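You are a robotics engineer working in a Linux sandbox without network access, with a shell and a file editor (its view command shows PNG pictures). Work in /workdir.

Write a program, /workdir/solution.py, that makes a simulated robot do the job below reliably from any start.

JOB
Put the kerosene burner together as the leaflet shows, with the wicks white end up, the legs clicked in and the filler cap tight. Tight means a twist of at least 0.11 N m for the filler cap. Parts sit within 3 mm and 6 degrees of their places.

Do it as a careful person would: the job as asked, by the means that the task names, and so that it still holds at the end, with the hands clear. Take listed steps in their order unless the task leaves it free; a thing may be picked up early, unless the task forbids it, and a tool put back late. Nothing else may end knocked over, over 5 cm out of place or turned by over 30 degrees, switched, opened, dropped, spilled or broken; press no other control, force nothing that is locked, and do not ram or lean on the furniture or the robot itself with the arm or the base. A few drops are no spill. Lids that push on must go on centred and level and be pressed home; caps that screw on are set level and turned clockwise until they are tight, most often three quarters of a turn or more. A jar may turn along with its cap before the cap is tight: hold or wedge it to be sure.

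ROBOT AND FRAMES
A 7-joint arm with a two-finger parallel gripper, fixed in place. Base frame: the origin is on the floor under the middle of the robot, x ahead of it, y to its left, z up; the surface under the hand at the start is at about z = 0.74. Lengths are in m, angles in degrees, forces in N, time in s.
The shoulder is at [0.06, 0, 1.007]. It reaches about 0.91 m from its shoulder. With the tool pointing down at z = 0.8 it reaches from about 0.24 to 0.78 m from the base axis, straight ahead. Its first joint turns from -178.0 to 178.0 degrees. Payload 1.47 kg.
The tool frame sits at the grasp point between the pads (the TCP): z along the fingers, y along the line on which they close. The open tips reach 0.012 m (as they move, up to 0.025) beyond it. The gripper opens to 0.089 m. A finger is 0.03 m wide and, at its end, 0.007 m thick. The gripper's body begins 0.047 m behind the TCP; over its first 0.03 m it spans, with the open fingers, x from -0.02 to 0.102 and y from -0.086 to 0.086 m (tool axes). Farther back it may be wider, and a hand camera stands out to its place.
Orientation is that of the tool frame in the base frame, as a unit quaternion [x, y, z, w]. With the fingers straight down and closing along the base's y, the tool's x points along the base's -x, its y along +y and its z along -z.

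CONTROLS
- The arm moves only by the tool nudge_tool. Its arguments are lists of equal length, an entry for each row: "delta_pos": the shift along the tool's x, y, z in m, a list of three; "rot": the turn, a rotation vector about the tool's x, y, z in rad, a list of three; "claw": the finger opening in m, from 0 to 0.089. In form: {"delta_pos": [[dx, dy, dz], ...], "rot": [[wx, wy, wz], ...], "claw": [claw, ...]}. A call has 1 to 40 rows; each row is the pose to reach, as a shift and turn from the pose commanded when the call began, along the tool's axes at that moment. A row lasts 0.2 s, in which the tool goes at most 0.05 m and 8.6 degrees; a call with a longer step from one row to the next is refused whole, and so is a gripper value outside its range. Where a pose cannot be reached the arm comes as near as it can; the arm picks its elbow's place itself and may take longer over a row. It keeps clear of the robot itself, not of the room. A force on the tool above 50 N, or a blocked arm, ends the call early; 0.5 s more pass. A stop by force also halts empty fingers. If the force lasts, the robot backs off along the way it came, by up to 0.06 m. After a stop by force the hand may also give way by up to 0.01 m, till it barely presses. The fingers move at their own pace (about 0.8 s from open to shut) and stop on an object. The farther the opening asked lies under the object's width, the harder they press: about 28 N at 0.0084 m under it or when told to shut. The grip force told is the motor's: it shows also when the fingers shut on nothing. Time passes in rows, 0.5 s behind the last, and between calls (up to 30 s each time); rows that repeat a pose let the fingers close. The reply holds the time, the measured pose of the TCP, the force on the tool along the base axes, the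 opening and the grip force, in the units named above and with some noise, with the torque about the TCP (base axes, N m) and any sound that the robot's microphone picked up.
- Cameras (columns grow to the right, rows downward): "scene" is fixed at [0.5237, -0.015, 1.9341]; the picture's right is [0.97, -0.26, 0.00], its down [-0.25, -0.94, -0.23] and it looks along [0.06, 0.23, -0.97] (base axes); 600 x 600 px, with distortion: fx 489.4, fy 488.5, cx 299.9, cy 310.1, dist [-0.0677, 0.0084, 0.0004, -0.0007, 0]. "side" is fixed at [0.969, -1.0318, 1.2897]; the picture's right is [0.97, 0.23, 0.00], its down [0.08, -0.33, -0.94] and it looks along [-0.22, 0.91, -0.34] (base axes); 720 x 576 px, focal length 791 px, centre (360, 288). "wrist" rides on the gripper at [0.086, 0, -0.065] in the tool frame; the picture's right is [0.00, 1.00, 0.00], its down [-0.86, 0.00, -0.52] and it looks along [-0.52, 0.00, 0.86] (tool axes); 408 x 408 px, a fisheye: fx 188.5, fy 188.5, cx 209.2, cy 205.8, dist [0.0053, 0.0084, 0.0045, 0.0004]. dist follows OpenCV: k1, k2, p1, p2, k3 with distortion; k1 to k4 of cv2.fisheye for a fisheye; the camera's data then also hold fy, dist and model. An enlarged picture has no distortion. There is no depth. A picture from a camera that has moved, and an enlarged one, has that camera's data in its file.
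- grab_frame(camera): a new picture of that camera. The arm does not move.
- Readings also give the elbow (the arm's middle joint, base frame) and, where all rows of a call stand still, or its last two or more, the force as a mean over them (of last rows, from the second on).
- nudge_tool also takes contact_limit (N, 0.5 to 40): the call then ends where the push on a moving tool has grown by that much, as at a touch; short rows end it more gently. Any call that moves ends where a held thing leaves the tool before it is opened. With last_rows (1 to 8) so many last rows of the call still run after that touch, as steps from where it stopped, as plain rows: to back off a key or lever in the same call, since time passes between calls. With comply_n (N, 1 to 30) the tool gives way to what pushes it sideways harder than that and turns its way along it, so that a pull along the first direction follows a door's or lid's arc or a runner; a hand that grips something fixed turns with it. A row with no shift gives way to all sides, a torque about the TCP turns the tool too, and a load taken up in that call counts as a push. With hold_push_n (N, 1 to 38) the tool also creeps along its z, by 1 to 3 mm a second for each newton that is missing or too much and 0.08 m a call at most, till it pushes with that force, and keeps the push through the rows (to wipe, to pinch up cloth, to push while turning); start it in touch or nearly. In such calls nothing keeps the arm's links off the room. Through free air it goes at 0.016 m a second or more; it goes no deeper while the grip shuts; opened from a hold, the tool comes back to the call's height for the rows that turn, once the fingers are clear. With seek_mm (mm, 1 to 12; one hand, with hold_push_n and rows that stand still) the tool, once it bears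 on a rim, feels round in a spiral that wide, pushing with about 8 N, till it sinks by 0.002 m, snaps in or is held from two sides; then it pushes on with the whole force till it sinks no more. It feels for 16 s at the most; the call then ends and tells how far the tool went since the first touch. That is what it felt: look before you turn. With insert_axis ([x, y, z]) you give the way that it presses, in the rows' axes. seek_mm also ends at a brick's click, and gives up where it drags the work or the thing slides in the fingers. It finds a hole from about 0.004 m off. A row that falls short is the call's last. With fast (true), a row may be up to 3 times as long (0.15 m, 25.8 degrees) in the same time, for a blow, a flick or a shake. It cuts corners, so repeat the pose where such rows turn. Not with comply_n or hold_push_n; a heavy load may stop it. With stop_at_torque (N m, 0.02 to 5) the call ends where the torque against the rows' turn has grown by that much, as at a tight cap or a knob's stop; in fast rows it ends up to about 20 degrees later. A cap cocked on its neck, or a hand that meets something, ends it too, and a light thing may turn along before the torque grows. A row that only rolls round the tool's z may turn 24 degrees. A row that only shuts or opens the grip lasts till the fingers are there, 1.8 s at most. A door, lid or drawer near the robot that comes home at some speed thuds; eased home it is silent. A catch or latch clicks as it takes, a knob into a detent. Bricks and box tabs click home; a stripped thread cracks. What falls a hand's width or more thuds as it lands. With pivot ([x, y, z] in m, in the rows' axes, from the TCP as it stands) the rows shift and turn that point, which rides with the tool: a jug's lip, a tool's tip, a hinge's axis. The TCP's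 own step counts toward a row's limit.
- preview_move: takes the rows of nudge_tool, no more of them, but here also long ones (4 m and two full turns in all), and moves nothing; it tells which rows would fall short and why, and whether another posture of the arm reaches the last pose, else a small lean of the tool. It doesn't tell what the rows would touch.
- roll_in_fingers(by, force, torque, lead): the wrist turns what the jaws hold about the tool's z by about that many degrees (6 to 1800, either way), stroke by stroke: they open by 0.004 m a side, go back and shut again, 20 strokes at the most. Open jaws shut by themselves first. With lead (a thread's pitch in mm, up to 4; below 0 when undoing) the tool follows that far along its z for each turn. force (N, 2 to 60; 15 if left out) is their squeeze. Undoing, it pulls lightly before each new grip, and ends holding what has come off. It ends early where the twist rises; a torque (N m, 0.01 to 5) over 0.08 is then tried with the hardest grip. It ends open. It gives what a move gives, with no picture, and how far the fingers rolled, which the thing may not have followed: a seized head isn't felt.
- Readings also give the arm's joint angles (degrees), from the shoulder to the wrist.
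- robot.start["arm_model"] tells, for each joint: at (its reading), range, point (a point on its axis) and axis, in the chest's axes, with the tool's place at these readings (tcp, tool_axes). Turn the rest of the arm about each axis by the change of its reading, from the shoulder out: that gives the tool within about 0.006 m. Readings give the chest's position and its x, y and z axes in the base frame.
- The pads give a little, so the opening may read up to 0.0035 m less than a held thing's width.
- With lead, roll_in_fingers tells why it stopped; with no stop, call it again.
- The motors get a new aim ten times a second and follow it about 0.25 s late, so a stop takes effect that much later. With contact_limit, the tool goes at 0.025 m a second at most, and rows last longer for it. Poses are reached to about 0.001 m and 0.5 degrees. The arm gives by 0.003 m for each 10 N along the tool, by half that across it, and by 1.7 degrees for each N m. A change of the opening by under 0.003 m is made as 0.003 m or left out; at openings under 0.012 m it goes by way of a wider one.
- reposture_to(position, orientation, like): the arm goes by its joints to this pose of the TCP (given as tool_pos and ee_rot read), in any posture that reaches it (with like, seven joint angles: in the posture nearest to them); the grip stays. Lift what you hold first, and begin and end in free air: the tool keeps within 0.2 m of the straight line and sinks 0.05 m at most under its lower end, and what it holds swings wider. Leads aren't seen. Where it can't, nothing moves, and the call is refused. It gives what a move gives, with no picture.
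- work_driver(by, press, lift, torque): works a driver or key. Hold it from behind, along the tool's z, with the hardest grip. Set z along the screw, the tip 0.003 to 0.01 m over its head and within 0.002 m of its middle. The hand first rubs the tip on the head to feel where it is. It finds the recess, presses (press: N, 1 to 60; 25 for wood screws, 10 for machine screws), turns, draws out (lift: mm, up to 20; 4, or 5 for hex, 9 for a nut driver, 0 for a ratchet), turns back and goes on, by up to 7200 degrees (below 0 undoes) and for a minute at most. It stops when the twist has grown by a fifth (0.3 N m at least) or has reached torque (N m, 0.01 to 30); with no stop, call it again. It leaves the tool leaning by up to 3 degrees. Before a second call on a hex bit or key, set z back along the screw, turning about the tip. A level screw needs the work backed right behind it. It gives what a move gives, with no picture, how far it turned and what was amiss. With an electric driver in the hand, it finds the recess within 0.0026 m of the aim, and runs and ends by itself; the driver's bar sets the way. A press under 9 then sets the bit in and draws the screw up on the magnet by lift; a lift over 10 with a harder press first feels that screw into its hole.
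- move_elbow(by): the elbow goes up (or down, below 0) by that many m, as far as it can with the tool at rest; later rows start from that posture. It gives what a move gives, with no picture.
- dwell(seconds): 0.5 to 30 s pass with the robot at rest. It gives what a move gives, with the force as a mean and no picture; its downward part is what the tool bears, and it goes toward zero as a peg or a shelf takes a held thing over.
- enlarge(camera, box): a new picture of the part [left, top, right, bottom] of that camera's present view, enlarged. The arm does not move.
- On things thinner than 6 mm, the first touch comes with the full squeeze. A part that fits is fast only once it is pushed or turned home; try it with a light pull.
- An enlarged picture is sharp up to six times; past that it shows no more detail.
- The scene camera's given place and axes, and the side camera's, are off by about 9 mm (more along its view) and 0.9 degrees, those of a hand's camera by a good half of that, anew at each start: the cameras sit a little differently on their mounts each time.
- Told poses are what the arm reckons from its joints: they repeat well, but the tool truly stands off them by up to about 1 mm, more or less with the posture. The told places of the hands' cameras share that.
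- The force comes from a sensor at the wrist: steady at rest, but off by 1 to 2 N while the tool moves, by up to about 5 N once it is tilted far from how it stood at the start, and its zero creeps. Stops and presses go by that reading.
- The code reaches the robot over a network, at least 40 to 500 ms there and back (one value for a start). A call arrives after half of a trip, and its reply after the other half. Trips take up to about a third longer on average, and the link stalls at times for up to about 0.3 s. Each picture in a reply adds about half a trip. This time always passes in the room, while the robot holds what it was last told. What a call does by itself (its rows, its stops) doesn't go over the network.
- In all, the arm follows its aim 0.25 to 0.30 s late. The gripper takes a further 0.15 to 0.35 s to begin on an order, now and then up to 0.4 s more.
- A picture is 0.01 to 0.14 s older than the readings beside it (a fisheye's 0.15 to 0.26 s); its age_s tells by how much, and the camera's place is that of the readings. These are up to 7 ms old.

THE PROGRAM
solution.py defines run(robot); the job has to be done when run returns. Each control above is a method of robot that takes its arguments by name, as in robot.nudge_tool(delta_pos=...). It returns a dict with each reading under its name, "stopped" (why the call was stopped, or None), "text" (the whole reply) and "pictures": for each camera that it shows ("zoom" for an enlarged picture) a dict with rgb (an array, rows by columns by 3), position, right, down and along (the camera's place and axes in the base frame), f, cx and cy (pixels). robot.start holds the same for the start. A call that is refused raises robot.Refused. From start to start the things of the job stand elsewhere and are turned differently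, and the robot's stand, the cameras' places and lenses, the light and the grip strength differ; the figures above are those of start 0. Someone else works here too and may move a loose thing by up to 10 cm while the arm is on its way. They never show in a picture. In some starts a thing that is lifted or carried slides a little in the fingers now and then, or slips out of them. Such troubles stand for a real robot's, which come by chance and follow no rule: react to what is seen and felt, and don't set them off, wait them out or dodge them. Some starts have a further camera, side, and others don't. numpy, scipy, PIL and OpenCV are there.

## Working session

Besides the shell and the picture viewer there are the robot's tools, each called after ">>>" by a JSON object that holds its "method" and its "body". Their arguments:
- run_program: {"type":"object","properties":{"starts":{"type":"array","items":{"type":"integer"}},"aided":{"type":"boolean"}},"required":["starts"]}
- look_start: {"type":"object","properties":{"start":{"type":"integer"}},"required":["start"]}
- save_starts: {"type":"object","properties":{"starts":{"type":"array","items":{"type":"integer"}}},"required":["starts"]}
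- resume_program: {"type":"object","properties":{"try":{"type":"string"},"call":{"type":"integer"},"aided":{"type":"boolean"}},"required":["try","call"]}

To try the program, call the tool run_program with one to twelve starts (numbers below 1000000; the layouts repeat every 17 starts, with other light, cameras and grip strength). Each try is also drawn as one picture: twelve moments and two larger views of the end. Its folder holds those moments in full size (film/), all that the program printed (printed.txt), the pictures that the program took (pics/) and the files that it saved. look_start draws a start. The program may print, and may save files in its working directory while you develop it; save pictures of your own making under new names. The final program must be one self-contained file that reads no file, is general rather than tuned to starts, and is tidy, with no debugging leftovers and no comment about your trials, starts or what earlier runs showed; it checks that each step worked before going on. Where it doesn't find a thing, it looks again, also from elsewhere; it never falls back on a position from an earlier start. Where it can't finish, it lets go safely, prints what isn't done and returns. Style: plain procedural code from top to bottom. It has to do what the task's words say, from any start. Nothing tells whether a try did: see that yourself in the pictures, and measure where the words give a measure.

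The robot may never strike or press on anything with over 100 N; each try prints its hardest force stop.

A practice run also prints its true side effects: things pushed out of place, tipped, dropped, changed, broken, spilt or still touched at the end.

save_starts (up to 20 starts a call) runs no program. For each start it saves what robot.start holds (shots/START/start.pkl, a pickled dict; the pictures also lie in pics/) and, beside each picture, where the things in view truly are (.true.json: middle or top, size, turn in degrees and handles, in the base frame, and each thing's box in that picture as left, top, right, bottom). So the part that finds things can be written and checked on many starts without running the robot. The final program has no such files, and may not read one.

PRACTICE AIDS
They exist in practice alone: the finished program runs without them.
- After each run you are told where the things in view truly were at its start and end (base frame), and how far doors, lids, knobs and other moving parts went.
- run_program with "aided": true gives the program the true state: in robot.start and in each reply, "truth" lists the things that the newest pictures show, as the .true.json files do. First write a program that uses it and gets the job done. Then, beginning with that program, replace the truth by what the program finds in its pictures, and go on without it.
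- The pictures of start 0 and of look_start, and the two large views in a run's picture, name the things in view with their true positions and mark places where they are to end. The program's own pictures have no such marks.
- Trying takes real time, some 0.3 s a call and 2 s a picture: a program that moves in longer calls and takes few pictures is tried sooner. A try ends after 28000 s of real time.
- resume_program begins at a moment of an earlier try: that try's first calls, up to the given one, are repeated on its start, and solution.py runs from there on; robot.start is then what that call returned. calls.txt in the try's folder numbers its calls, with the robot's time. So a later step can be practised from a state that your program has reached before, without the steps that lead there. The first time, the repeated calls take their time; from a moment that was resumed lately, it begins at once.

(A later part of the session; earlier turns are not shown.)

>>> {"method": "run_program", "body": {"starts": [154,155,156,157,158,159,160,161,162,163,164,165]}}

```text
start 154: the program ran to its end; ended at 859 s after 411 calls; force stops 0; side effects: none; picture: runs/047_start154/film.png
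truly, at the start (base frame, m): kerosene tank middle [0.465, 0.328, 0.788], turned 38.0 degrees; wick tube middle [0.162, 0.48, 0.771], turned -67.0 degrees; wick tube middle [0.179, 0.441, 0.771], turned -67.0 degrees; wick tube middle [0.195, 0.403, 0.771], turned -67.0 degrees; wick tube middle [0.2, 0.496, 0.771], turned -67.0 degrees; wick tube middle [0.217, 0.458, 0.771], turned -67.0 degrees; wick tube middle [0.234, 0.419, 0.771], turned -67.0 degrees; inner flame tube middle [0.263, 0.562, 0.775], turned 141.0 degrees; outer flame tube middle [0.386, 0.574, 0.778], turned -41.0 degrees; burner jacket middle [0.19, 0.71, 0.788], turned 0.0 degrees; flame spreader middle [0.707, -0.104, 0.752], turned -19.0 degrees; pot ring middle [0.781, 0.107, 0.756], turned -132.0 degrees; burner leg middle [0.548, 0.071, 0.813], turned -40.0 degrees; burner leg middle [0.587, 0.039, 0.813], turned -40.0 degrees; burner leg middle [0.625, 0.007, 0.813], turned -40.0 degrees; filler cap middle [0.719, 0.311, 0.748], turned 80.0 degrees
truly, at the end (base frame, m): kerosene tank middle [0.464, 0.329, 0.788], turned 38.0 degrees; wick tube middle [0.466, 0.298, 0.833], turned -143.0 degrees; wick tube middle [0.429, 0.346, 0.833], turned -87.0 degrees; wick tube middle [0.488, 0.354, 0.833], turned -90.0 degrees; wick tube middle [0.493, 0.32, 0.833], turned -72.0 degrees; wick tube middle [0.434, 0.311, 0.833], turned -57.0 degrees; wick tube middle [0.457, 0.367, 0.833], turned -146.0 degrees; inner flame tube middle [0.462, 0.333, 0.865], turned 110.0 degrees; outer flame tube middle [0.462, 0.333, 0.862], turned -62.0 degrees; burner jacket middle [0.462, 0.333, 0.866], turned -13.0 degrees; flame spreader middle [0.462, 0.333, 0.905], turned 28.0 degrees; pot ring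 middle [0.461, 0.333, 0.941], turned -82.0 degrees; burner leg middle [0.558, 0.346, 0.869], turned -8.0 degrees; burner leg middle [0.402, 0.409, 0.869], turned -7.0 degrees; burner leg middle [0.425, 0.243, 0.869], turned -12.0 degrees; filler cap middle [0.54, 0.278, 0.814], turned 30.0 degrees
Mishap: the pot ring slipped out of the fingers.
The burner is put together.

start 155: the program ran to its end; ended at 840 s after 405 calls; force stops 0; side effects: none; picture: runs/047_start155/film.png
truly, at the start (base frame, m): kerosene tank middle [0.66, 0.146, 0.788], turned -133.0 degrees; wick tube middle [0.298, 0.213, 0.771], turned -56.0 degrees; wick tube middle [0.321, 0.178, 0.771], turned -56.0 degrees; wick tube middle [0.345, 0.143, 0.771], turned -56.0 degrees; wick tube middle [0.333, 0.236, 0.771], turned -56.0 degrees; wick tube middle [0.356, 0.202, 0.771], turned -56.0 degrees; wick tube middle [0.379, 0.167, 0.771], turned -56.0 degrees; inner flame tube middle [0.428, 0.251, 0.775], turned 30.0 degrees; outer flame tube middle [0.574, 0.389, 0.778], turned 119.0 degrees; burner jacket middle [0.305, 0.45, 0.788], turned -179.0 degrees; flame spreader middle [0.824, -0.287, 0.752], turned -83.0 degrees; pot ring middle [0.876, -0.085, 0.756], turned -42.0 degrees; burner leg middle [0.633, -0.084, 0.813], turned -49.0 degrees; burner leg middle [0.665, -0.122, 0.813], turned -49.0 degrees; burner leg middle [0.698, -0.16, 0.813], turned -49.0 degrees; filler cap middle [0.535, 0.002, 0.748], turned 165.0 degrees
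truly, at the end (base frame, m): kerosene tank middle [0.66, 0.147, 0.788], turned -133.0 degrees; wick tube middle [0.697, 0.137, 0.833], turned -69.0 degrees; wick tube middle [0.639, 0.119, 0.833], turned -78.0 degrees; wick tube middle [0.673, 0.112, 0.833], turned -83.0 degrees; wick tube middle [0.629, 0.153, 0.833], turned -17.0 degrees; wick tube middle [0.686, 0.17, 0.833], turned -111.0 degrees; wick tube middle [0.653, 0.178, 0.833], turned -83.0 degrees; inner flame tube middle [0.663, 0.144, 0.865], turned 13.0 degrees; outer flame tube middle [0.663, 0.145, 0.862], turned 97.0 degrees; burner jacket middle [0.663, 0.145, 0.866], turned 125.0 degrees; flame spreader middle [0.664, 0.145, 0.905], turned -45.0 degrees; pot ring middle [0.663, 0.145, 0.941], turned -133.0 degrees; burner leg middle [0.734, 0.078, 0.869], turned -33.0 degrees; burner leg middle [0.685, 0.239, 0.869], turned -16.0 degrees; burner leg middle [0.57, 0.117, 0.869], turned -54.0 degrees; filler cap middle [0.578, 0.187, 0.814], turned 150.0 degrees
The burner is put together.

start 156: the program ran to its end; ended at 825 s after 412 calls; force stops 0; side effects: none; picture: runs/047_start156/film.png
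truly, at the start (base frame, m): kerosene tank middle [0.625, 0.26, 0.788], turned -53.0 degrees; wick tube middle [0.324, 0.35, 0.771], turned -40.0 degrees; wick tube middle [0.356, 0.323, 0.771], turned -40.0 degrees; wick tube middle [0.388, 0.296, 0.771], turned -40.0 degrees; wick tube middle [0.35, 0.382, 0.771], turned -40.0 degrees; wick tube middle [0.383, 0.355, 0.771], turned -40.0 degrees; wick tube middle [0.415, 0.328, 0.771], turned -40.0 degrees; inner flame tube middle [0.323, 0.549, 0.775], turned -19.0 degrees; outer flame tube middle [0.469, 0.436, 0.778], turned 52.0 degrees; burner jacket middle [0.512, 0.602, 0.788], turned 134.0 degrees; flame spreader middle [0.865, -0.17, 0.752], turned -33.0 degrees; pot ring middle [0.877, 0.088, 0.756], turned -40.0 degrees; burner leg middle [0.659, 0.023, 0.813], turned -33.0 degrees; burner leg middle [0.701, -0.004, 0.813], turned -33.0 degrees; burner leg middle [0.743, -0.031, 0.813], turned -33.0 degrees; filler cap middle [0.489, 0.124, 0.748], turned 172.0 degrees
truly, at the end (base frame, m): kerosene tank middle [0.626, 0.261, 0.788], turned -53.0 degrees; wick tube middle [0.663, 0.267, 0.833], turned -40.0 degrees; wick tube middle [0.65, 0.236, 0.833], turned -145.0 degrees; wick tube middle [0.643, 0.295, 0.833], turned -120.0 degrees; wick tube middle [0.595, 0.259, 0.833], turned -41.0 degrees; wick tube middle [0.608, 0.291, 0.833], turned -31.0 degrees; wick tube middle [0.615, 0.232, 0.833], turned -104.0 degrees; inner flame tube middle [0.63, 0.263, 0.865], turned -56.0 degrees; outer flame tube middle [0.63, 0.263, 0.862], turned 28.0 degrees; burner jacket middle [0.629, 0.264, 0.866], turned -176.0 degrees; flame spreader middle [0.629, 0.263, 0.905], turned 7.0 degrees; pot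 ring middle [0.629, 0.263, 0.941], turned -53.0 degrees; burner leg middle [0.707, 0.322, 0.869], turned 1.0 degrees; burner leg middle [0.641, 0.167, 0.869], turned -24.0 degrees; burner leg middle [0.54, 0.301, 0.869], turned 6.0 degrees; filler cap middle [0.574, 0.186, 0.814], turned -161.0 degrees
The burner is put together.

start 157: the program ran to its end; ended at 989 s after 411 calls; force stops 0; side effects: none; picture: runs/047_start157/film.png
truly, at the start (base frame, m): kerosene tank middle [0.387, 0.375, 0.788], turned -37.0 degrees; wick tube middle [0.112, 0.513, 0.771], turned -38.0 degrees; wick tube middle [0.145, 0.487, 0.771], turned -38.0 degrees; wick tube middle [0.177, 0.461, 0.771], turned -38.0 degrees; wick tube middle [0.138, 0.546, 0.771], turned -38.0 degrees; wick tube middle [0.171, 0.52, 0.771], turned -38.0 degrees; wick tube middle [0.204, 0.494, 0.771], turned -38.0 degrees; inner flame tube middle [0.017, 0.59, 0.775], turned -151.0 degrees; outer flame tube middle [0.426, 0.683, 0.778], turned 93.0 degrees; burner jacket middle [0.131, 0.687, 0.788], turned -133.0 degrees; flame spreader middle [0.556, 0.023, 0.752], turned 145.0 degrees; pot ring middle [0.661, 0.204, 0.756], turned -45.0 degrees; burner leg middle [0.419, 0.144, 0.813], turned -38.0 degrees; burner leg middle [0.458, 0.114, 0.813], turned -38.0 degrees; burner leg middle [0.498, 0.083, 0.813], turned -38.0 degrees; filler cap middle [0.743, 0.062, 0.748], turned 85.0 degrees
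truly, at the end (base frame, m): kerosene tank middle [0.388, 0.376, 0.788], turned -37.0 degrees; wick tube middle [0.362, 0.4, 0.833], turned -82.0 degrees; wick tube middle [0.422, 0.393, 0.833], turned -61.0 degrees; wick tube middle [0.418, 0.359, 0.833], turned -90.0 degrees; wick tube middle [0.386, 0.345, 0.833], turned -144.0 degrees; wick tube middle [0.359, 0.365, 0.833], turned -68.0 degrees; wick tube middle [0.394, 0.413, 0.833], turned -157.0 degrees; inner flame tube middle [0.39, 0.38, 0.865], turned 162.0 degrees; outer flame tube middle [0.39, 0.379, 0.862], turned 108.0 degrees; burner jacket middle [0.39, 0.379, 0.866], turned 180.0 degrees; flame spreader middle [0.39, 0.38, 0.905], turned 180.0 degrees; pot ring middle [0.39, 0.379, 0.941], turned -36.0 degrees; burner leg middle [0.448, 0.457, 0.869], turned 4.0 degrees; burner leg middle [0.429, 0.29, 0.869], turned -16.0 degrees; burner leg middle [0.294, 0.39, 0.869], turned -2.0 degrees; filler cap middle [0.358, 0.29, 0.814], turned 134.0 degrees
Mishap: the pot ring slipped out of the fingers.
The burner is put together.

start 158: the program ran to its end; ended at 843 s after 406 calls; force stops 0; side effects: none; picture: runs/047_start158/film.png
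truly, at the start (base frame, m): kerosene tank middle [0.578, 0.25, 0.788], turned -48.0 degrees; wick tube middle [0.261, 0.317, 0.771], turned -40.0 degrees; wick tube middle [0.293, 0.29, 0.771], turned -40.0 degrees; wick tube middle [0.326, 0.263, 0.771], turned -40.0 degrees; wick tube middle [0.288, 0.349, 0.771], turned -40.0 degrees; wick tube middle [0.32, 0.322, 0.771], turned -40.0 degrees; wick tube middle [0.352, 0.295, 0.771], turned -40.0 degrees; inner flame tube middle [0.286, 0.457, 0.775], turned 137.0 degrees; outer flame tube middle [0.521, 0.49, 0.778], turned -112.0 degrees; burner jacket middle [0.422, 0.657, 0.788], turned -38.0 degrees; flame spreader middle [0.772, -0.171, 0.752], turned -89.0 degrees; pot ring middle [0.824, 0.102, 0.756], turned -48.0 degrees; burner leg middle [0.604, 0.029, 0.813], turned -42.0 degrees; burner leg middle [0.641, -0.004, 0.813], turned -42.0 degrees; burner leg middle [0.678, -0.038, 0.813], turned -42.0 degrees; filler cap middle [0.725, -0.083, 0.748], turned 76.0 degrees
truly, at the end (base frame, m): kerosene tank middle [0.578, 0.251, 0.788], turned -49.0 degrees; wick tube middle [0.592, 0.285, 0.833], turned -137.0 degrees; wick tube middle [0.603, 0.228, 0.833], turned -101.0 degrees; wick tube middle [0.614, 0.26, 0.833], turned -25.0 degrees; wick tube middle [0.57, 0.221, 0.833], turned -122.0 degrees; wick tube middle [0.558, 0.279, 0.833], turned -111.0 degrees; wick tube middle [0.546, 0.247, 0.833], turned -28.0 degrees; inner flame tube middle [0.58, 0.253, 0.865], turned 98.0 degrees; outer flame tube middle [0.58, 0.253, 0.862], turned -141.0 degrees; burner jacket middle [0.581, 0.253, 0.866], turned -148.0 degrees; flame spreader middle [0.581, 0.254, 0.905], turned -53.0 degrees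; pot ring middle [0.58, 0.253, 0.941], turned -49.0 degrees; burner leg middle [0.654, 0.317, 0.869], turned -17.0 degrees; burner leg middle [0.599, 0.158, 0.869], turned -30.0 degrees; burner leg middle [0.489, 0.285, 0.869], turned -4.0 degrees; filler cap middle [0.53, 0.173, 0.814], turned 154.0 degrees
The burner is put together.

start 159: the program ran to its end; ended at 996 s after 408 calls; force stops 0; side effects: none; picture: runs/047_start159/film.png
truly, at the start (base frame, m): kerosene tank middle [0.642, -0.172, 0.788], turned 83.0 degrees; wick tube middle [0.449, 0.092, 0.771], turned -90.0 degrees; wick tube middle [0.448, 0.05, 0.771], turned -90.0 degrees; wick tube middle [0.448, 0.008, 0.771], turned -90.0 degrees; wick tube middle [0.491, 0.092, 0.771], turned -90.0 degrees; wick tube middle [0.49, 0.05, 0.771], turned -90.0 degrees; wick tube middle [0.49, 0.008, 0.771], turned -90.0 degrees; inner flame tube middle [0.495, 0.259, 0.775], turned -135.0 degrees; outer flame tube middle [0.747, 0.056, 0.778], turned 180.0 degrees; burner jacket middle [0.631, 0.22, 0.788], turned 72.0 degrees; flame spreader middle [0.479, -0.654, 0.752], turned -16.0 degrees; pot ring middle [0.679, -0.489, 0.756], turned -93.0 degrees; burner leg middle [0.497, -0.352, 0.813], turned -92.0 degrees; burner leg middle [0.495, -0.402, 0.813], turned -92.0 degrees; burner leg middle [0.493, -0.452, 0.813], turned -92.0 degrees; filler cap middle [0.448, -0.54, 0.748], turned 89.0 degrees
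truly, at the end (base frame, m): kerosene tank middle [0.643, -0.172, 0.788], turned 83.0 degrees; wick tube middle [0.607, -0.184, 0.833], turned 172.0 degrees; wick tube middle [0.612, -0.151, 0.833], turned -120.0 degrees; wick tube middle [0.643, -0.137, 0.833], turned -104.0 degrees; wick tube middle [0.671, -0.158, 0.833], turned -172.0 degrees; wick tube middle [0.666, -0.193, 0.833], turned -83.0 degrees; wick tube middle [0.635, -0.205, 0.833], turned -113.0 degrees; inner flame tube middle [0.638, -0.172, 0.865], turned 176.0 degrees; outer flame tube middle [0.639, -0.171, 0.862], turned 158.0 degrees; burner jacket middle [0.639, -0.172, 0.866], turned 24.0 degrees; flame spreader middle [0.639, -0.172, 0.905], turned 30.0 degrees; pot ring middle [0.638, -0.171, 0.941], turned -158.0 degrees; burner leg middle [0.676, -0.261, 0.869], turned -75.0 degrees; burner leg middle [0.697, -0.094, 0.869], turned -52.0 degrees; burner leg middle [0.542, -0.159, 0.869], turned -81.0 degrees; filler cap middle [0.732, -0.155, 0.814], turned 138.0 degrees
Mishap: the flame spreader slipped out of the fingers.
The burner is put together.

start 160: the program ran to its end; ended at 809 s after 400 calls; force stops 0; side effects: none; picture: runs/047_start160/film.png
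truly, at the start (base frame, m): kerosene tank middle [0.415, 0.405, 0.788], turned 130.0 degrees; wick tube middle [0.201, 0.58, 0.771], turned -65.0 degrees; wick tube middle [0.219, 0.542, 0.771], turned -65.0 degrees; wick tube middle [0.236, 0.504, 0.771], turned -65.0 degrees; wick tube middle [0.239, 0.598, 0.771], turned -65.0 degrees; wick tube middle [0.257, 0.56, 0.771], turned -65.0 degrees; wick tube middle [0.274, 0.522, 0.771], turned -65.0 degrees; inner flame tube middle [0.033, 0.518, 0.775], turned -25.0 degrees; outer flame tube middle [0.345, 0.64, 0.778], turned -33.0 degrees; burner jacket middle [0.087, 0.666, 0.788], turned 8.0 degrees; flame spreader middle [0.645, 0.037, 0.752], turned 64.0 degrees; pot ring middle [0.713, 0.237, 0.756], turned -41.0 degrees; burner leg middle [0.485, 0.192, 0.813], turned -47.0 degrees; burner leg middle [0.519, 0.156, 0.813], turned -47.0 degrees; burner leg middle [0.553, 0.119, 0.813], turned -47.0 degrees; filler cap middle [0.563, -0.009, 0.748], turned 32.0 degrees
truly, at the end (base frame, m): kerosene tank middle [0.416, 0.405, 0.788], turned 130.0 degrees; wick tube middle [0.446, 0.408, 0.833], turned -70.0 degrees; wick tube middle [0.401, 0.37, 0.833], turned -18.0 degrees; wick tube middle [0.39, 0.429, 0.833], turned -78.0 degrees; wick tube middle [0.425, 0.436, 0.833], turned -159.0 degrees; wick tube middle [0.434, 0.376, 0.833], turned -114.0 degrees; wick tube middle [0.379, 0.397, 0.833], turned -84.0 degrees; inner flame tube middle [0.413, 0.403, 0.865], turned -73.0 degrees; outer flame tube middle [0.413, 0.404, 0.862], turned -53.0 degrees; burner jacket middle [0.412, 0.403, 0.866], turned -5.0 degrees; flame spreader middle [0.413, 0.403, 0.905], turned 106.0 degrees; pot ring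 middle [0.413, 0.402, 0.941], turned 10.0 degrees; burner leg middle [0.396, 0.498, 0.869], turned 8.0 degrees; burner leg middle [0.504, 0.369, 0.869], turned -12.0 degrees; burner leg middle [0.338, 0.341, 0.869], turned 13.0 degrees; filler cap middle [0.465, 0.482, 0.814], turned 88.0 degrees
The burner is put together.

start 161: the program ran to its end; ended at 896 s after 397 calls; force stops 0; side effects: none; picture: runs/047_start161/film.png
truly, at the start (base frame, m): kerosene tank middle [0.526, 0.18, 0.788], turned -43.0 degrees; wick tube middle [0.302, 0.317, 0.771], turned -36.0 degrees; wick tube middle [0.336, 0.292, 0.771], turned -36.0 degrees; wick tube middle [0.37, 0.267, 0.771], turned -36.0 degrees; wick tube middle [0.327, 0.351, 0.771], turned -36.0 degrees; wick tube middle [0.361, 0.326, 0.771], turned -36.0 degrees; wick tube middle [0.395, 0.301, 0.771], turned -36.0 degrees; inner flame tube middle [0.266, 0.442, 0.775], turned -28.0 degrees; outer flame tube middle [0.587, 0.45, 0.778], turned 128.0 degrees; burner jacket middle [0.35, 0.616, 0.788], turned -164.0 degrees; flame spreader middle [0.782, -0.19, 0.752], turned 11.0 degrees; pot ring middle [0.832, 0.044, 0.756], turned 64.0 degrees; burner leg middle [0.574, -0.062, 0.813], turned -26.0 degrees; burner leg middle [0.619, -0.084, 0.813], turned -26.0 degrees; burner leg middle [0.664, -0.106, 0.813], turned -26.0 degrees; filler cap middle [0.429, 0.042, 0.748], turned -81.0 degrees
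truly, at the end (base frame, m): kerosene tank middle [0.526, 0.181, 0.788], turned -44.0 degrees; wick tube middle [0.555, 0.16, 0.833], turned -132.0 degrees; wick tube middle [0.562, 0.192, 0.833], turned 11.0 degrees; wick tube middle [0.537, 0.218, 0.833], turned -102.0 degrees; wick tube middle [0.504, 0.208, 0.833], turned -65.0 degrees; wick tube middle [0.496, 0.173, 0.833], turned -28.0 degrees; wick tube middle [0.521, 0.151, 0.833], turned -94.0 degrees; inner flame tube middle [0.529, 0.184, 0.865], turned -68.0 degrees; outer flame tube middle [0.529, 0.183, 0.862], turned 113.0 degrees; burner jacket middle [0.529, 0.183, 0.866], turned 144.0 degrees; flame spreader middle [0.53, 0.183, 0.905], turned 52.0 degrees; pot ring middle [0.53, 0.183, 0.941], turned 77.0 degrees; burner leg middle [0.596, 0.254, 0.869], turned 4.0 degrees; burner leg middle [0.557, 0.09, 0.869], turned 2.0 degrees; burner leg middle [0.435, 0.206, 0.869], turned 16.0 degrees; filler cap middle [0.487, 0.098, 0.814], turned -47.0 degrees
The burner is put together.

start 162: the program ran to its end; ended at 827 s after 393 calls; force stops 0; side effects: none; picture: runs/047_start162/film.png
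truly, at the start (base frame, m): kerosene tank middle [0.611, 0.111, 0.788], turned -40.0 degrees; wick tube middle [0.279, 0.243, 0.771], turned -60.0 degrees; wick tube middle [0.3, 0.207, 0.771], turned -60.0 degrees; wick tube middle [0.321, 0.17, 0.771], turned -60.0 degrees; wick tube middle [0.316, 0.264, 0.771], turned -60.0 degrees; wick tube middle [0.337, 0.228, 0.771], turned -60.0 degrees; wick tube middle [0.357, 0.191, 0.771], turned -60.0 degrees; inner flame tube middle [0.36, 0.514, 0.775], turned -58.0 degrees; outer flame tube middle [0.441, 0.289, 0.778], turned 122.0 degrees; burner jacket middle [0.523, 0.439, 0.788], turned 38.0 degrees; flame spreader middle [0.848, -0.274, 0.752], turned 68.0 degrees; pot ring middle [0.845, -0.025, 0.756], turned -46.0 degrees; burner leg middle [0.63, -0.132, 0.813], turned -31.0 degrees; burner leg middle [0.673, -0.157, 0.813], turned -31.0 degrees; burner leg middle [0.716, -0.183, 0.813], turned -31.0 degrees; filler cap middle [0.574, -0.091, 0.748], turned 62.0 degrees
truly, at the end (base frame, m): kerosene tank middle [0.611, 0.111, 0.788], turned -40.0 degrees; wick tube middle [0.619, 0.149, 0.833], turned -129.0 degrees; wick tube middle [0.645, 0.126, 0.833], turned -64.0 degrees; wick tube middle [0.64, 0.093, 0.833], turned -130.0 degrees; wick tube middle [0.607, 0.08, 0.833], turned -115.0 degrees; wick tube middle [0.581, 0.102, 0.833], turned -70.0 degrees; wick tube middle [0.587, 0.137, 0.833], turned -78.0 degrees; inner flame tube middle [0.614, 0.114, 0.865], turned -103.0 degrees; outer flame tube middle [0.614, 0.115, 0.862], turned 93.0 degrees; burner jacket middle [0.613, 0.114, 0.866], turned 5.0 degrees; flame spreader middle [0.614, 0.115, 0.905], turned 97.0 degrees; pot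 ring middle [0.614, 0.114, 0.941], turned -40.0 degrees; burner leg middle [0.676, 0.189, 0.869], turned 5.0 degrees; burner leg middle [0.648, 0.023, 0.869], turned 0.0 degrees; burner leg middle [0.518, 0.131, 0.869], turned 7.0 degrees; filler cap middle [0.577, 0.027, 0.814], turned 110.0 degrees
The burner is put together.

start 163: the program ran to its end; ended at 837 s after 406 calls; force stops 0; side effects: none; picture: runs/047_start163/film.png
truly, at the start (base frame, m): kerosene tank middle [0.634, -0.304, 0.788], turned -168.0 degrees; wick tube middle [0.502, 0.133, 0.771], turned -106.0 degrees; wick tube middle [0.49, 0.093, 0.771], turned -106.0 degrees; wick tube middle [0.479, 0.052, 0.771], turned -106.0 degrees; wick tube middle [0.542, 0.122, 0.771], turned -106.0 degrees; wick tube middle [0.531, 0.081, 0.771], turned -106.0 degrees; wick tube middle [0.519, 0.041, 0.771], turned -106.0 degrees; inner flame tube middle [0.458, 0.208, 0.775], turned -177.0 degrees; outer flame tube middle [0.688, -0.085, 0.778], turned -97.0 degrees; burner jacket middle [0.692, 0.197, 0.788], turned -152.0 degrees; flame spreader middle [0.425, -0.666, 0.752], turned -53.0 degrees; pot ring middle [0.598, -0.632, 0.756], turned 179.0 degrees; burner leg middle [0.412, -0.427, 0.813], turned -93.0 degrees; burner leg middle [0.409, -0.477, 0.813], turned -93.0 degrees; burner leg middle [0.406, -0.527, 0.813], turned -93.0 degrees; filler cap middle [0.454, -0.149, 0.748], turned -69.0 degrees
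truly, at the end (base frame, m): kerosene tank middle [0.633, -0.304, 0.788], turned -168.0 degrees; wick tube middle [0.668, -0.3, 0.833], turned 139.0 degrees; wick tube middle [0.624, -0.342, 0.833], turned -169.0 degrees; wick tube middle [0.6, -0.316, 0.833], turned -123.0 degrees; wick tube middle [0.61, -0.283, 0.833], turned -79.0 degrees; wick tube middle [0.645, -0.276, 0.833], turned -169.0 degrees; wick tube middle [0.657, -0.335, 0.833], turned -146.0 degrees; inner flame tube middle [0.634, -0.309, 0.865], turned 135.0 degrees; outer flame tube middle [0.634, -0.309, 0.862], turned -111.0 degrees; burner jacket middle [0.634, -0.309, 0.866], turned -170.0 degrees; flame spreader middle [0.634, -0.308, 0.905], turned -15.0 degrees; pot ring middle [0.634, -0.308, 0.941], turned -167.0 degrees; burner leg middle [0.655, -0.403, 0.869], turned -75.0 degrees; burner leg middle [0.706, -0.243, 0.869], turned -54.0 degrees; burner leg middle [0.542, -0.279, 0.869], turned -89.0 degrees; filler cap middle [0.588, -0.226, 0.814], turned -95.0 degrees
The burner is put together.

start 164: the program ran to its end; ended at 1004 s after 455 calls; force stops 0; side effects: none; picture: runs/047_start164/film.png
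truly, at the start (base frame, m): kerosene tank middle [0.568, 0.146, 0.788], turned 44.0 degrees; wick tube middle [0.243, 0.248, 0.771], turned -41.0 degrees; wick tube middle [0.275, 0.22, 0.771], turned -41.0 degrees; wick tube middle [0.307, 0.193, 0.771], turned -41.0 degrees; wick tube middle [0.27, 0.28, 0.771], turned -41.0 degrees; wick tube middle [0.302, 0.252, 0.771], turned -41.0 degrees; wick tube middle [0.334, 0.225, 0.771], turned -41.0 degrees; inner flame tube middle [0.333, 0.47, 0.775], turned 136.0 degrees; outer flame tube middle [0.47, 0.351, 0.778], turned 67.0 degrees; burner jacket middle [0.508, 0.546, 0.788], turned 149.0 degrees; flame spreader middle [0.754, -0.264, 0.752], turned 151.0 degrees; pot ring middle [0.857, 0.009, 0.756], turned -27.0 degrees; burner leg middle [0.61, -0.067, 0.813], turned -46.0 degrees; burner leg middle [0.645, -0.103, 0.813], turned -46.0 degrees; burner leg middle [0.68, -0.139, 0.813], turned -46.0 degrees; filler cap middle [0.524, -0.073, 0.748], turned 128.0 degrees
truly, at the end (base frame, m): kerosene tank middle [0.567, 0.147, 0.788], turned 44.0 degrees; wick tube middle [0.556, 0.184, 0.833], turned -94.0 degrees; wick tube middle [0.59, 0.174, 0.833], turned -11.0 degrees; wick tube middle [0.531, 0.16, 0.833], turned -51.0 degrees; wick tube middle [0.572, 0.117, 0.833], turned -92.0 degrees; wick tube middle [0.54, 0.127, 0.833], turned 50.0 degrees; wick tube middle [0.597, 0.14, 0.833], turned -4.0 degrees; inner flame tube middle [0.565, 0.151, 0.865], turned 94.0 degrees; outer flame tube middle [0.565, 0.15, 0.862], turned 42.0 degrees; burner jacket middle [0.565, 0.15, 0.866], turned 135.0 degrees; flame spreader middle [0.565, 0.15, 0.905], turned 173.0 degrees; pot ring middle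 [0.564, 0.15, 0.941], turned -76.0 degrees; burner leg middle [0.659, 0.173, 0.869], turned -21.0 degrees; burner leg middle [0.498, 0.22, 0.869], turned -5.0 degrees; burner leg middle [0.537, 0.057, 0.869], turned -13.0 degrees; filler cap middle [0.647, 0.103, 0.814], turned 139.0 degrees
Mishap: the flame spreader slipped out of the fingers.
Mishap: the pot ring slipped out of the fingers.
Mishap: the pot ring slipped out of the fingers.
The burner is put together.

start 165: the program ran to its end; ended at 877 s after 408 calls; force stops 0; side effects: none; picture: runs/047_start165/film.png
truly, at the start (base frame, m): kerosene tank middle [0.647, 0.131, 0.788], turned -35.0 degrees; wick tube middle [0.316, 0.267, 0.771], turned -43.0 degrees; wick tube middle [0.347, 0.238, 0.771], turned -43.0 degrees; wick tube middle [0.377, 0.21, 0.771], turned -43.0 degrees; wick tube middle [0.345, 0.298, 0.771], turned -43.0 degrees; wick tube middle [0.375, 0.269, 0.771], turned -43.0 degrees; wick tube middle [0.406, 0.24, 0.771], turned -43.0 degrees; inner flame tube middle [0.357, 0.399, 0.775], turned 89.0 degrees; outer flame tube middle [0.526, 0.334, 0.778], turned 177.0 degrees; burner jacket middle [0.426, 0.52, 0.788], turned 117.0 degrees; flame spreader middle [0.848, -0.278, 0.752], turned 68.0 degrees; pot ring middle [0.881, -0.066, 0.756], turned -133.0 degrees; burner leg middle [0.673, -0.141, 0.813], turned -52.0 degrees; burner leg middle [0.704, -0.18, 0.813], turned -52.0 degrees; burner leg middle [0.735, -0.219, 0.813], turned -52.0 degrees; filler cap middle [0.567, -0.05, 0.748], turned 69.0 degrees
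truly, at the end (base frame, m): kerosene tank middle [0.646, 0.132, 0.788], turned -36.0 degrees; wick tube middle [0.676, 0.116, 0.833], turned -124.0 degrees; wick tube middle [0.68, 0.15, 0.833], turned -18.0 degrees; wick tube middle [0.651, 0.17, 0.833], turned -94.0 degrees; wick tube middle [0.62, 0.156, 0.833], turned -71.0 degrees; wick tube middle [0.617, 0.121, 0.833], turned 3.0 degrees; wick tube middle [0.645, 0.101, 0.833], turned -85.0 degrees; inner flame tube middle [0.649, 0.135, 0.865], turned 44.0 degrees; outer flame tube middle [0.648, 0.135, 0.862], turned 155.0 degrees; burner jacket middle [0.649, 0.136, 0.866], turned 73.0 degrees; flame spreader middle [0.649, 0.136, 0.905], turned 89.0 degrees; pot ring middle [0.649, 0.135, 0.941], turned -35.0 degrees; burner leg middle [0.705, 0.214, 0.869], turned -25.0 degrees; burner leg middle [0.689, 0.047, 0.869], turned -49.0 degrees; burner leg middle [0.552, 0.145, 0.869], turned -27.0 degrees; filler cap middle [0.619, 0.045, 0.814], turned 129.0 degrees
Mishap: the burner leg slipped out of the fingers.
The burner is put together.
```

View /workdir/runs/047_start164/film.png

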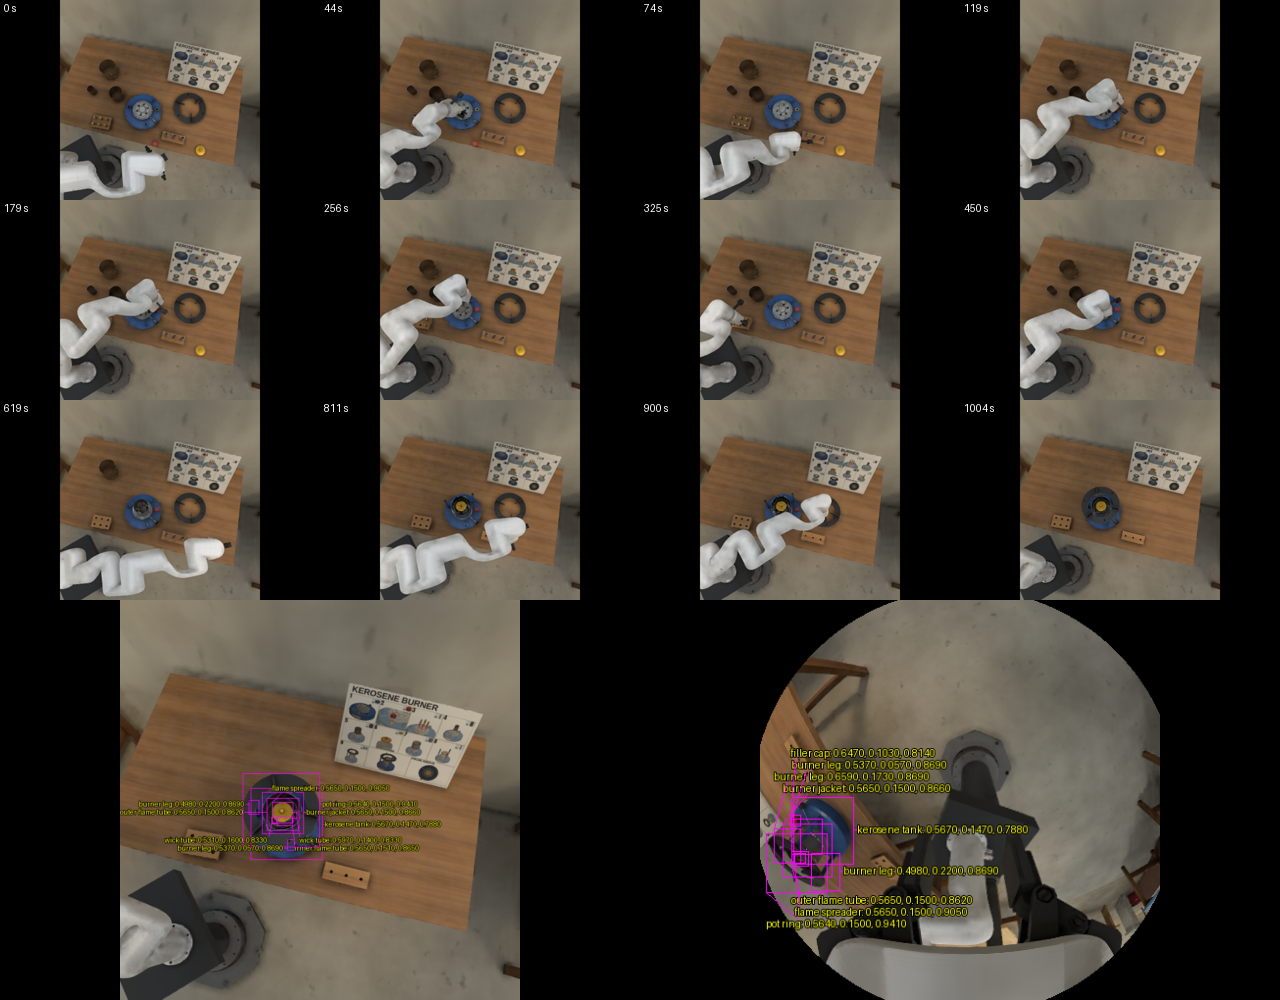

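```bash
cd /workdir; ls runs/047_start154; tail -42 runs/047_start154/calls.txt | cut -c1-150; grep -l "pot ring slipped" runs/*/printed.txt
```

```text
calls.txt
film
film.png
pics
printed.txt
solution.py
370 781.0 s nudge_tool
371 782.3 s nudge_tool
372 786.8 s nudge_tool
373 787.7 s reposture_to
374 787.9 s enlarge
375 791.8 s nudge_tool
376 792.0 s enlarge
377 794.1 s nudge_tool
378 796.6 s nudge_tool
379 798.3 s nudge_tool
380 800.7 s nudge_tool
381 803.5 s nudge_tool
382 805.5 s nudge_tool
383 806.6 s nudge_tool
384 808.9 s reposture_to
385 809.1 s enlarge
386 809.3 s enlarge
387 809.6 s enlarge
388 809.8 s enlarge
389 819.5 s nudge_tool
390 820.9 s reposture_to
391 821.0 s enlarge
392 824.9 s nudge_tool
393 825.0 s enlarge
394 827.0 s nudge_tool
395 829.5 s nudge_tool
396 831.1 s nudge_tool
397 833.4 s nudge_tool
398 836.1 s nudge_tool
399 840.8 s nudge_tool
400 841.0 s enlarge
401 843.0 s nudge_tool
402 843.2 s enlarge
403 845.4 s nudge_tool
404 848.7 s nudge_tool
405 850.2 s nudge_tool
406 851.6 s nudge_tool
407 852.9 s nudge_tool
408 854.6 s nudge_tool
409 854.8 s enlarge
410 856.1 s nudge_tool
411 858.7 s reposture_to
runs/017_start75/printed.txt
runs/047_start154/printed.txt
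runs/047_start157/printed.txt
runs/047_start164/printed.txt
```

```bash
cd /workdir; tail -82 runs/047_start164/calls.txt | head -62 | awk '{printf "%s %s %s | ", $1,$2,substr($4,1,5)}'; echo; tail -45 runs/047_start157/calls.txt | awk '{printf "%s %s %s | ", $1,$2,substr($4,1,5)}'
cat > x_peek.py <<'E'
import numpy as np, cv2
from scipy.spatial.transform import Rotation
def run(robot):
    r=robot.start
    print(r['text'][:420])
    d=robot.dwell(seconds=1)
    print({k:d[k] for k in('finger_gap','finger_force','wrist_force','torque','tool_pos')})
    p=robot.grab_frame(camera='wrist')['pictures']['wrist']['rgb'];ims=[p]
    R=Rotation.from_quat(r['ee_rot']).as_matrix()
    for k in range(5):
        rows=[(R.T@[0,0,0.007*(i+1)]).tolist() for i in range(4)]
        d=robot.nudge_tool(delta_pos=rows,rot=[[0,0,0]]*4,claw=[0.0]*4)
        print(d['stopped'],{k:d[k] for k in('finger_gap','finger_force','wrist_force','torque')},d['tool_pos'][2])
        ims.append(robot.grab_frame(camera='wrist')['pictures']['wrist']['rgb'])
    cv2.imwrite('peek.png',np.vstack([np.hstack(ims[:3]),np.hstack(ims[3:])])[...,::-1])
E
cp x_peek.py solution.py
```

```text
374 820.5 nudge | 375 822.3 nudge | 376 824.7 nudge | 377 827.5 nudge | 378 831.3 nudge | 379 831.6 enlar | 380 834.1 nudge | 381 834.4 enlar | 382 836.0 nudge | 383 840.8 nudge | 384 843.2 nudge | 385 845.7 nudge | 386 847.3 nudge | 387 848.9 nudge | 388 850.4 nudge | 389 855.0 nudge | 390 856.0 repos | 391 856.3 enlar | 392 864.8 nudge | 393 865.1 enlar | 394 867.2 nudge | 395 870.4 nudge | 396 872.7 nudge | 397 878.7 nudge | 398 880.5 nudge | 399 882.1 nudge | 400 883.7 nudge | 401 886.5 nudge | 402 894.4 nudge | 403 895.5 repos | 404 895.7 enlar | 405 899.8 nudge | 406 900.1 enlar | 407 901.8 nudge | 408 904.4 nudge | 409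 906.2 nudge | 410 908.5 nudge | 411 911.0 nudge | 412 913.7 repos | 413 914.0 enlar | 414 914.4 enlar | 415 914.8 enlar | 416 915.2 enlar | 417 926.2 nudge | 418 927.7 repos | 419 928.0 enlar | 420 932.0 nudge | 421 932.3 enlar | 422 934.0 nudge | 423 936.6 nudge | 424 938.4 nudge | 425 940.7 nudge | 426 943.3 nudge | 427 946.0 repos | 428 946.3 enlar | 429 946.7 enlar | 430 947.1 enlar | 431 947.6 enlar | 432 958.2 nudge | 433 961.0 nudge | 434 963.4 repos | 435 963.7 enlar | 
367 892.8 nudge | 368 897.7 nudge | 369 900.4 nudge | 370 902.2 nudge | 371 904.0 nudge | 372 905.8 nudge | 373 907.4 nudge | 374 912.8 nudge | 375 914.1 repos | 376 914.7 enlar | 377 919.0 nudge | 378 919.4 enlar | 379 921.5 nudge | 380 924.3 nudge | 381 926.0 nudge | 382 928.6 nudge | 383 931.2 nudge | 384 933.4 repos | 385 933.9 enlar | 386 934.5 enlar | 387 935.2 enlar | 388 935.9 enlar | 389 943.8 nudge | 390 945.3 repos | 391 945.9 enlar | 392 950.3 nudge | 393 950.8 enlar | 394 952.7 nudge | 395 955.7 nudge | 396 957.5 nudge | 397 960.0 nudge | 398 963.0 nudge | 399 967.8 nudge | 400 968.2 enlar | 401 970.7 nudge | 402 971.1 enlar | 403 973.8 nudge | 404 977.4 nudge | 405 979.2 nudge | 406 981.0 nudge | 407 982.7 nudge | 408 984.7 nudge | 409 985.1 enlar | 410 986.8 nudge | 411 989.1 repos | 
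```

>>> {"method": "resume_program", "body": {"try": "047_start154", "call": 381}}

```text
start 154: the program ran to its end; ended at 812 s after 12 calls; force stops 0; side effects: none; picture: runs/048_start154/film.png
truly, at the start (base frame, m): kerosene tank middle [0.465, 0.328, 0.788], turned 38.0 degrees; wick tube middle [0.162, 0.48, 0.771], turned -67.0 degrees; wick tube middle [0.179, 0.441, 0.771], turned -67.0 degrees; wick tube middle [0.195, 0.403, 0.771], turned -67.0 degrees; wick tube middle [0.2, 0.496, 0.771], turned -67.0 degrees; wick tube middle [0.217, 0.458, 0.771], turned -67.0 degrees; wick tube middle [0.234, 0.419, 0.771], turned -67.0 degrees; inner flame tube middle [0.263, 0.562, 0.775], turned 141.0 degrees; outer flame tube middle [0.386, 0.574, 0.778], turned -41.0 degrees; burner jacket middle [0.19, 0.71, 0.788], turned 0.0 degrees; flame spreader middle [0.707, -0.104, 0.752], turned -19.0 degrees; pot ring middle [0.781, 0.107, 0.756], turned -132.0 degrees; burner leg middle [0.548, 0.071, 0.813], turned -40.0 degrees; burner leg middle [0.587, 0.039, 0.813], turned -40.0 degrees; burner leg middle [0.625, 0.007, 0.813], turned -40.0 degrees; filler cap middle [0.719, 0.311, 0.748], turned 80.0 degrees
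truly, at the end (base frame, m): kerosene tank middle [0.464, 0.329, 0.788], turned 38.0 degrees; wick tube middle [0.466, 0.298, 0.833], turned -143.0 degrees; wick tube middle [0.429, 0.346, 0.833], turned -87.0 degrees; wick tube middle [0.488, 0.354, 0.833], turned -90.0 degrees; wick tube middle [0.493, 0.32, 0.833], turned -72.0 degrees; wick tube middle [0.434, 0.311, 0.833], turned -57.0 degrees; wick tube middle [0.457, 0.367, 0.833], turned -146.0 degrees; inner flame tube middle [0.462, 0.333, 0.865], turned 110.0 degrees; outer flame tube middle [0.462, 0.333, 0.862], turned -62.0 degrees; burner jacket middle [0.462, 0.333, 0.866], turned -13.0 degrees; flame spreader middle [0.462, 0.333, 0.905], turned 28.0 degrees; pot ring middle [0.755, 0.101, 0.756], turned -133.0 degrees; burner leg middle [0.558, 0.346, 0.869], turned -8.0 degrees; burner leg middle [0.402, 0.409, 0.869], turned -7.0 degrees; burner leg middle [0.425, 0.243, 0.869], turned -12.0 degrees; filler cap middle [0.54, 0.278, 0.814], turned 30.0 degrees
time_s: 803.5
tool_pos: [0.7135, 0.1415, 0.9976]
ee_rot: [0.932, -0.362, 0.0, -0.001]
wrist_force: [0.2, -0.3, -2.3]
torque: [0.15, 0.14, -0.01]
finger_gap: 0.0061
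finger_force: 28.1
joint angles: [12.2, 46.8, 0.0, 43.7, 0.1, 89.5, 54.6]
elbow: [0.304, 0.0531, 1.1699]
joints allow a turn about the tool's z of: [130.0, -240.0]
chest position: [-0.0001, -0.0001, 1.007]
chest axes: [[1.0, 0.0, -0.0001], [0.0, 1.0, 0.0],
{'finger_gap': 0.0061, 'finger_force': 27.7, 'wrist_force': [0.5, -0.4, -2.3], 'torque': [0.15, 0.2, 0.0], 'tool_pos': [0.7135, 0.1414, 0.9974]}
stopped in row 4: the held thing left the tool; the commanded pose is now the measured one {'finger_gap': 0.0, 'finger_force': 22.2, 'wrist_force': [0.4, 0.1, 0.3], 'torque': [-0.01, 0.07, -0.01]} 1.0248
stopped in row 1: the held thing left the tool; the commanded pose is now the measured one {'finger_gap': 0.0, 'finger_force': 21.5, 'wrist_force': [-0.2, -0.2, 0.6], 'torque': [0.02, -0.01, 0.0]} 1.0313
None {'finger_gap': 0.0, 'finger_force': 21.7, 'wrist_force': [0.3, -0.1, -0.1], 'torque': [0.02, 0.06, -0.01]} 1.0357
None {'finger_gap': 0.0, 'finger_force': 21.6, 'wrist_force': [0.3, -0.1, 0.2], 'torque': [0.01, 0.06, -0.01]} 1.0393
None {'finger_gap': 0.0, 'finger_force': 21.4, 'wrist_force': [0.2, -0.1, 0.2], 'torque': [0.02, 0.04, -0.01]} 1.0454
```

View /workdir/runs/048_start154/peek.png

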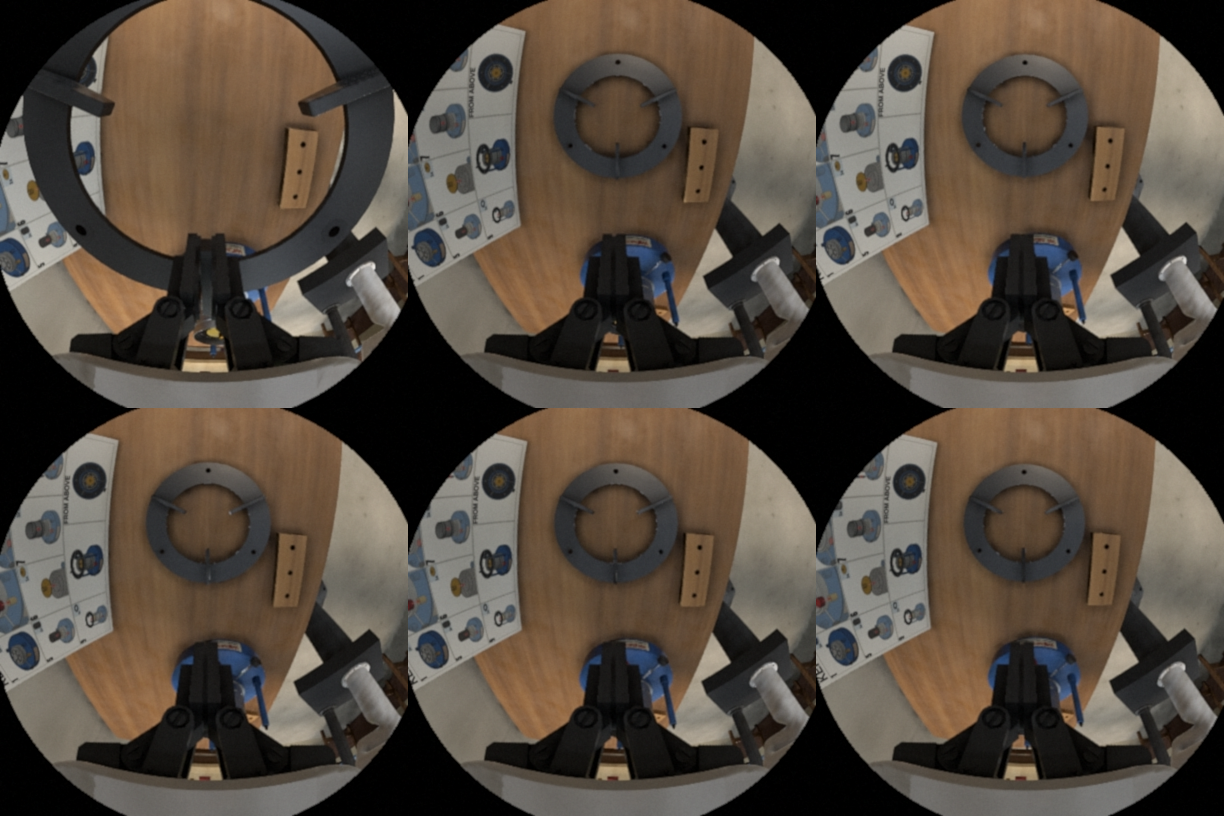

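>>> {"method": "resume_program", "body": {"try": "047_start154", "call": 398}}

```text
start 154: the program ran to its end; ended at 848 s after 12 calls; force stops 0; side effects: ks ring on the floor; picture: runs/049_start154/film.png
truly, at the start (base frame, m): kerosene tank middle [0.465, 0.328, 0.788], turned 38.0 degrees; wick tube middle [0.162, 0.48, 0.771], turned -67.0 degrees; wick tube middle [0.179, 0.441, 0.771], turned -67.0 degrees; wick tube middle [0.195, 0.403, 0.771], turned -67.0 degrees; wick tube middle [0.2, 0.496, 0.771], turned -67.0 degrees; wick tube middle [0.217, 0.458, 0.771], turned -67.0 degrees; wick tube middle [0.234, 0.419, 0.771], turned -67.0 degrees; inner flame tube middle [0.263, 0.562, 0.775], turned 141.0 degrees; outer flame tube middle [0.386, 0.574, 0.778], turned -41.0 degrees; burner jacket middle [0.19, 0.71, 0.788], turned 0.0 degrees; flame spreader middle [0.707, -0.104, 0.752], turned -19.0 degrees; pot ring middle [0.781, 0.107, 0.756], turned -132.0 degrees; burner leg middle [0.548, 0.071, 0.813], turned -40.0 degrees; burner leg middle [0.587, 0.039, 0.813], turned -40.0 degrees; burner leg middle [0.625, 0.007, 0.813], turned -40.0 degrees; filler cap middle [0.719, 0.311, 0.748], turned 80.0 degrees
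truly, at the end (base frame, m): kerosene tank middle [0.464, 0.329, 0.788], turned 38.0 degrees; wick tube middle [0.429, 0.346, 0.833], turned -87.0 degrees; wick tube middle [0.493, 0.32, 0.833], turned -72.0 degrees; inner flame tube middle [0.462, 0.333, 0.865], turned 110.0 degrees; outer flame tube middle [0.462, 0.333, 0.862], turned -62.0 degrees; burner jacket middle [0.462, 0.333, 0.866], turned -13.0 degrees; flame spreader middle [0.462, 0.333, 0.905], turned 28.0 degrees; pot ring middle [0.288, -0.253, 0.016], turned -139.0 degrees; burner leg middle [0.558, 0.346, 0.869], turned -8.0 degrees; burner leg middle [0.402, 0.409, 0.869], turned -7.0 degrees; burner leg middle [0.425, 0.243, 0.869], turned -12.0 degrees; filler cap middle [0.54, 0.278, 0.814], turned 30.0 degrees; leg block middle [0.586, 0.039, 0.75], turned -40.0 degrees; kerosene burner leaflet middle [0.946, 0.326, 0.873], turned -53.0 degrees
time_s: 839.0
tool_pos: [0.6857, 0.1742, 0.9976]
ee_rot: [0.947, -0.322, 0.001, -0.001]
wrist_force: [0.5, -0.1, -0.1]
torque: [0.02, 0.08, -0.01]
finger_gap: 0.0
finger_force: 23.2
joint angles: [15.9, 38.7, -0.5, 57.2, 0.3, 83.9, 53.1]
elbow: [0.276, 0.0611, 1.2029]
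joints allow a turn about the tool's z of: [130.0, -240.0]
chest position: [-0.0001, -0.0001, 1.007]
chest axes: [[1.0, 0.0, 0.0], [0.0, 1.0, 0.0], [0.
{'finger_gap': 0.0, 'finger_force': 22.8, 'wrist_force': [0.1, -0.1, -0.1], 'torque': [0.01, 0.02, -0.01], 'tool_pos': [0.6857, 0.1742, 0.9975]}
None {'finger_gap': 0.0, 'finger_force': 22.5, 'wrist_force': [0.4, -0.1, -0.1], 'torque': [0.02, 0.06, -0.01]} 1.0252
None {'finger_gap': 0.0, 'finger_force': 22.6, 'wrist_force': [0.7, -0.4, 0.0], 'torque': [0.06, 0.1, -0.01]} 1.0527
None {'finger_gap': 0.0, 'finger_force': 22.8, 'wrist_force': [0.1, -0.3, 0.1], 'torque': [0.03, 0.01, -0.01]} 1.0663
None {'finger_gap': 0.0, 'finger_force': 22.3, 'wrist_force': [0.4, -0.1, -0.1], 'torque': [0.03, 0.06, -0.01]} 1.0672
None {'finger_gap': 0.0, 'finger_force': 22.6, 'wrist_force': [0.3, -0.2, -0.1], 'torque': [0.02, 0.05, -0.01]} 1.0702
```

```bash
cd /workdir; cp old/final_047.py solution.py; grep -h "high ring\|low ring" runs/0{14,17,18,20}_*/log.txt | sed 's/.*load//' | python3 -c "
import sys,re,numpy as np
R=np.array([[float(x) for x in re.findall(r'-?\d+\.?\d*',l)] for l in sys.stdin if l.count('[')==2])
print(len(R));print('z slide pct',np.percentile(R[:,3],[0,5,25,50,75,95,100]));print('sag pct',np.percentile(abs(R[:,5]),[0,25,50,75,90,95,100]))
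"; grep -h "gripped ring" runs/0{14,17,18,20}_*/log.txt | awk '{print $5}' | sort -n | sed -n '1p;$p'; grep -h "slipped" runs/0{14,17,18,20,22,30,35,47}_*/printed.txt | sort | uniq -c; grep -n "ring" runs/017_start75/log.txt | grep -v "survey\|find" | cut -c1-160
```

```text
88
z slide pct [-1.6 -1.2 -0.7 -0.4 -0.1  0.2  0.3]
sag pct [0.    0.1   0.1   0.2   0.4   1.665 4.4  ]
23.20
28.50
      6 Mishap: the burner jacket slipped out of the fingers.
      2 Mishap: the burner leg slipped out of the fingers.
      7 Mishap: the flame spreader slipped out of the fingers.
      4 Mishap: the inner flame tube slipped out of the fingers.
      2 Mishap: the outer flame tube slipped out of the fingers.
      5 Mishap: the pot ring slipped out of the fingers.
      2 Mishap: the wick slipped out of the fingers.
158:[884] #76 wide ring
159:[889] #77 near ring 0.86 [-0.061 -0.549 -0.378]
160:[896] gripped ring 0.0059 28.10 lean 0
163:[902] MISHAP the pot ring slipped out of the fingers
168:[919] #80 wide ring
169:[924] #81 near ring 0.82 [-0.605  0.074 -0.198]
170:[931] gripped ring 0.0059 27.40 lean 0
171:[941] #82 high ring tank 0.72 [ 0.8 -0.1] -0.2 load 0.78 [ 0.4 -0.5 -0.8] [-0.1 -0.1  0.2]
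172:[944] #83 low ring tank 0.77 [-0.1 -0.2] 0.2 load 0.76 [ 0.1 -0.2 -1.3] [-0.  -0.1  0.2]
173:[950] insert ring True short -1.0 [-0.2, 0.4, -3.0] 0.0059
174:[957] #84 seat ring 0.73 [-0.255  0.446 -0.534] 0.25
```

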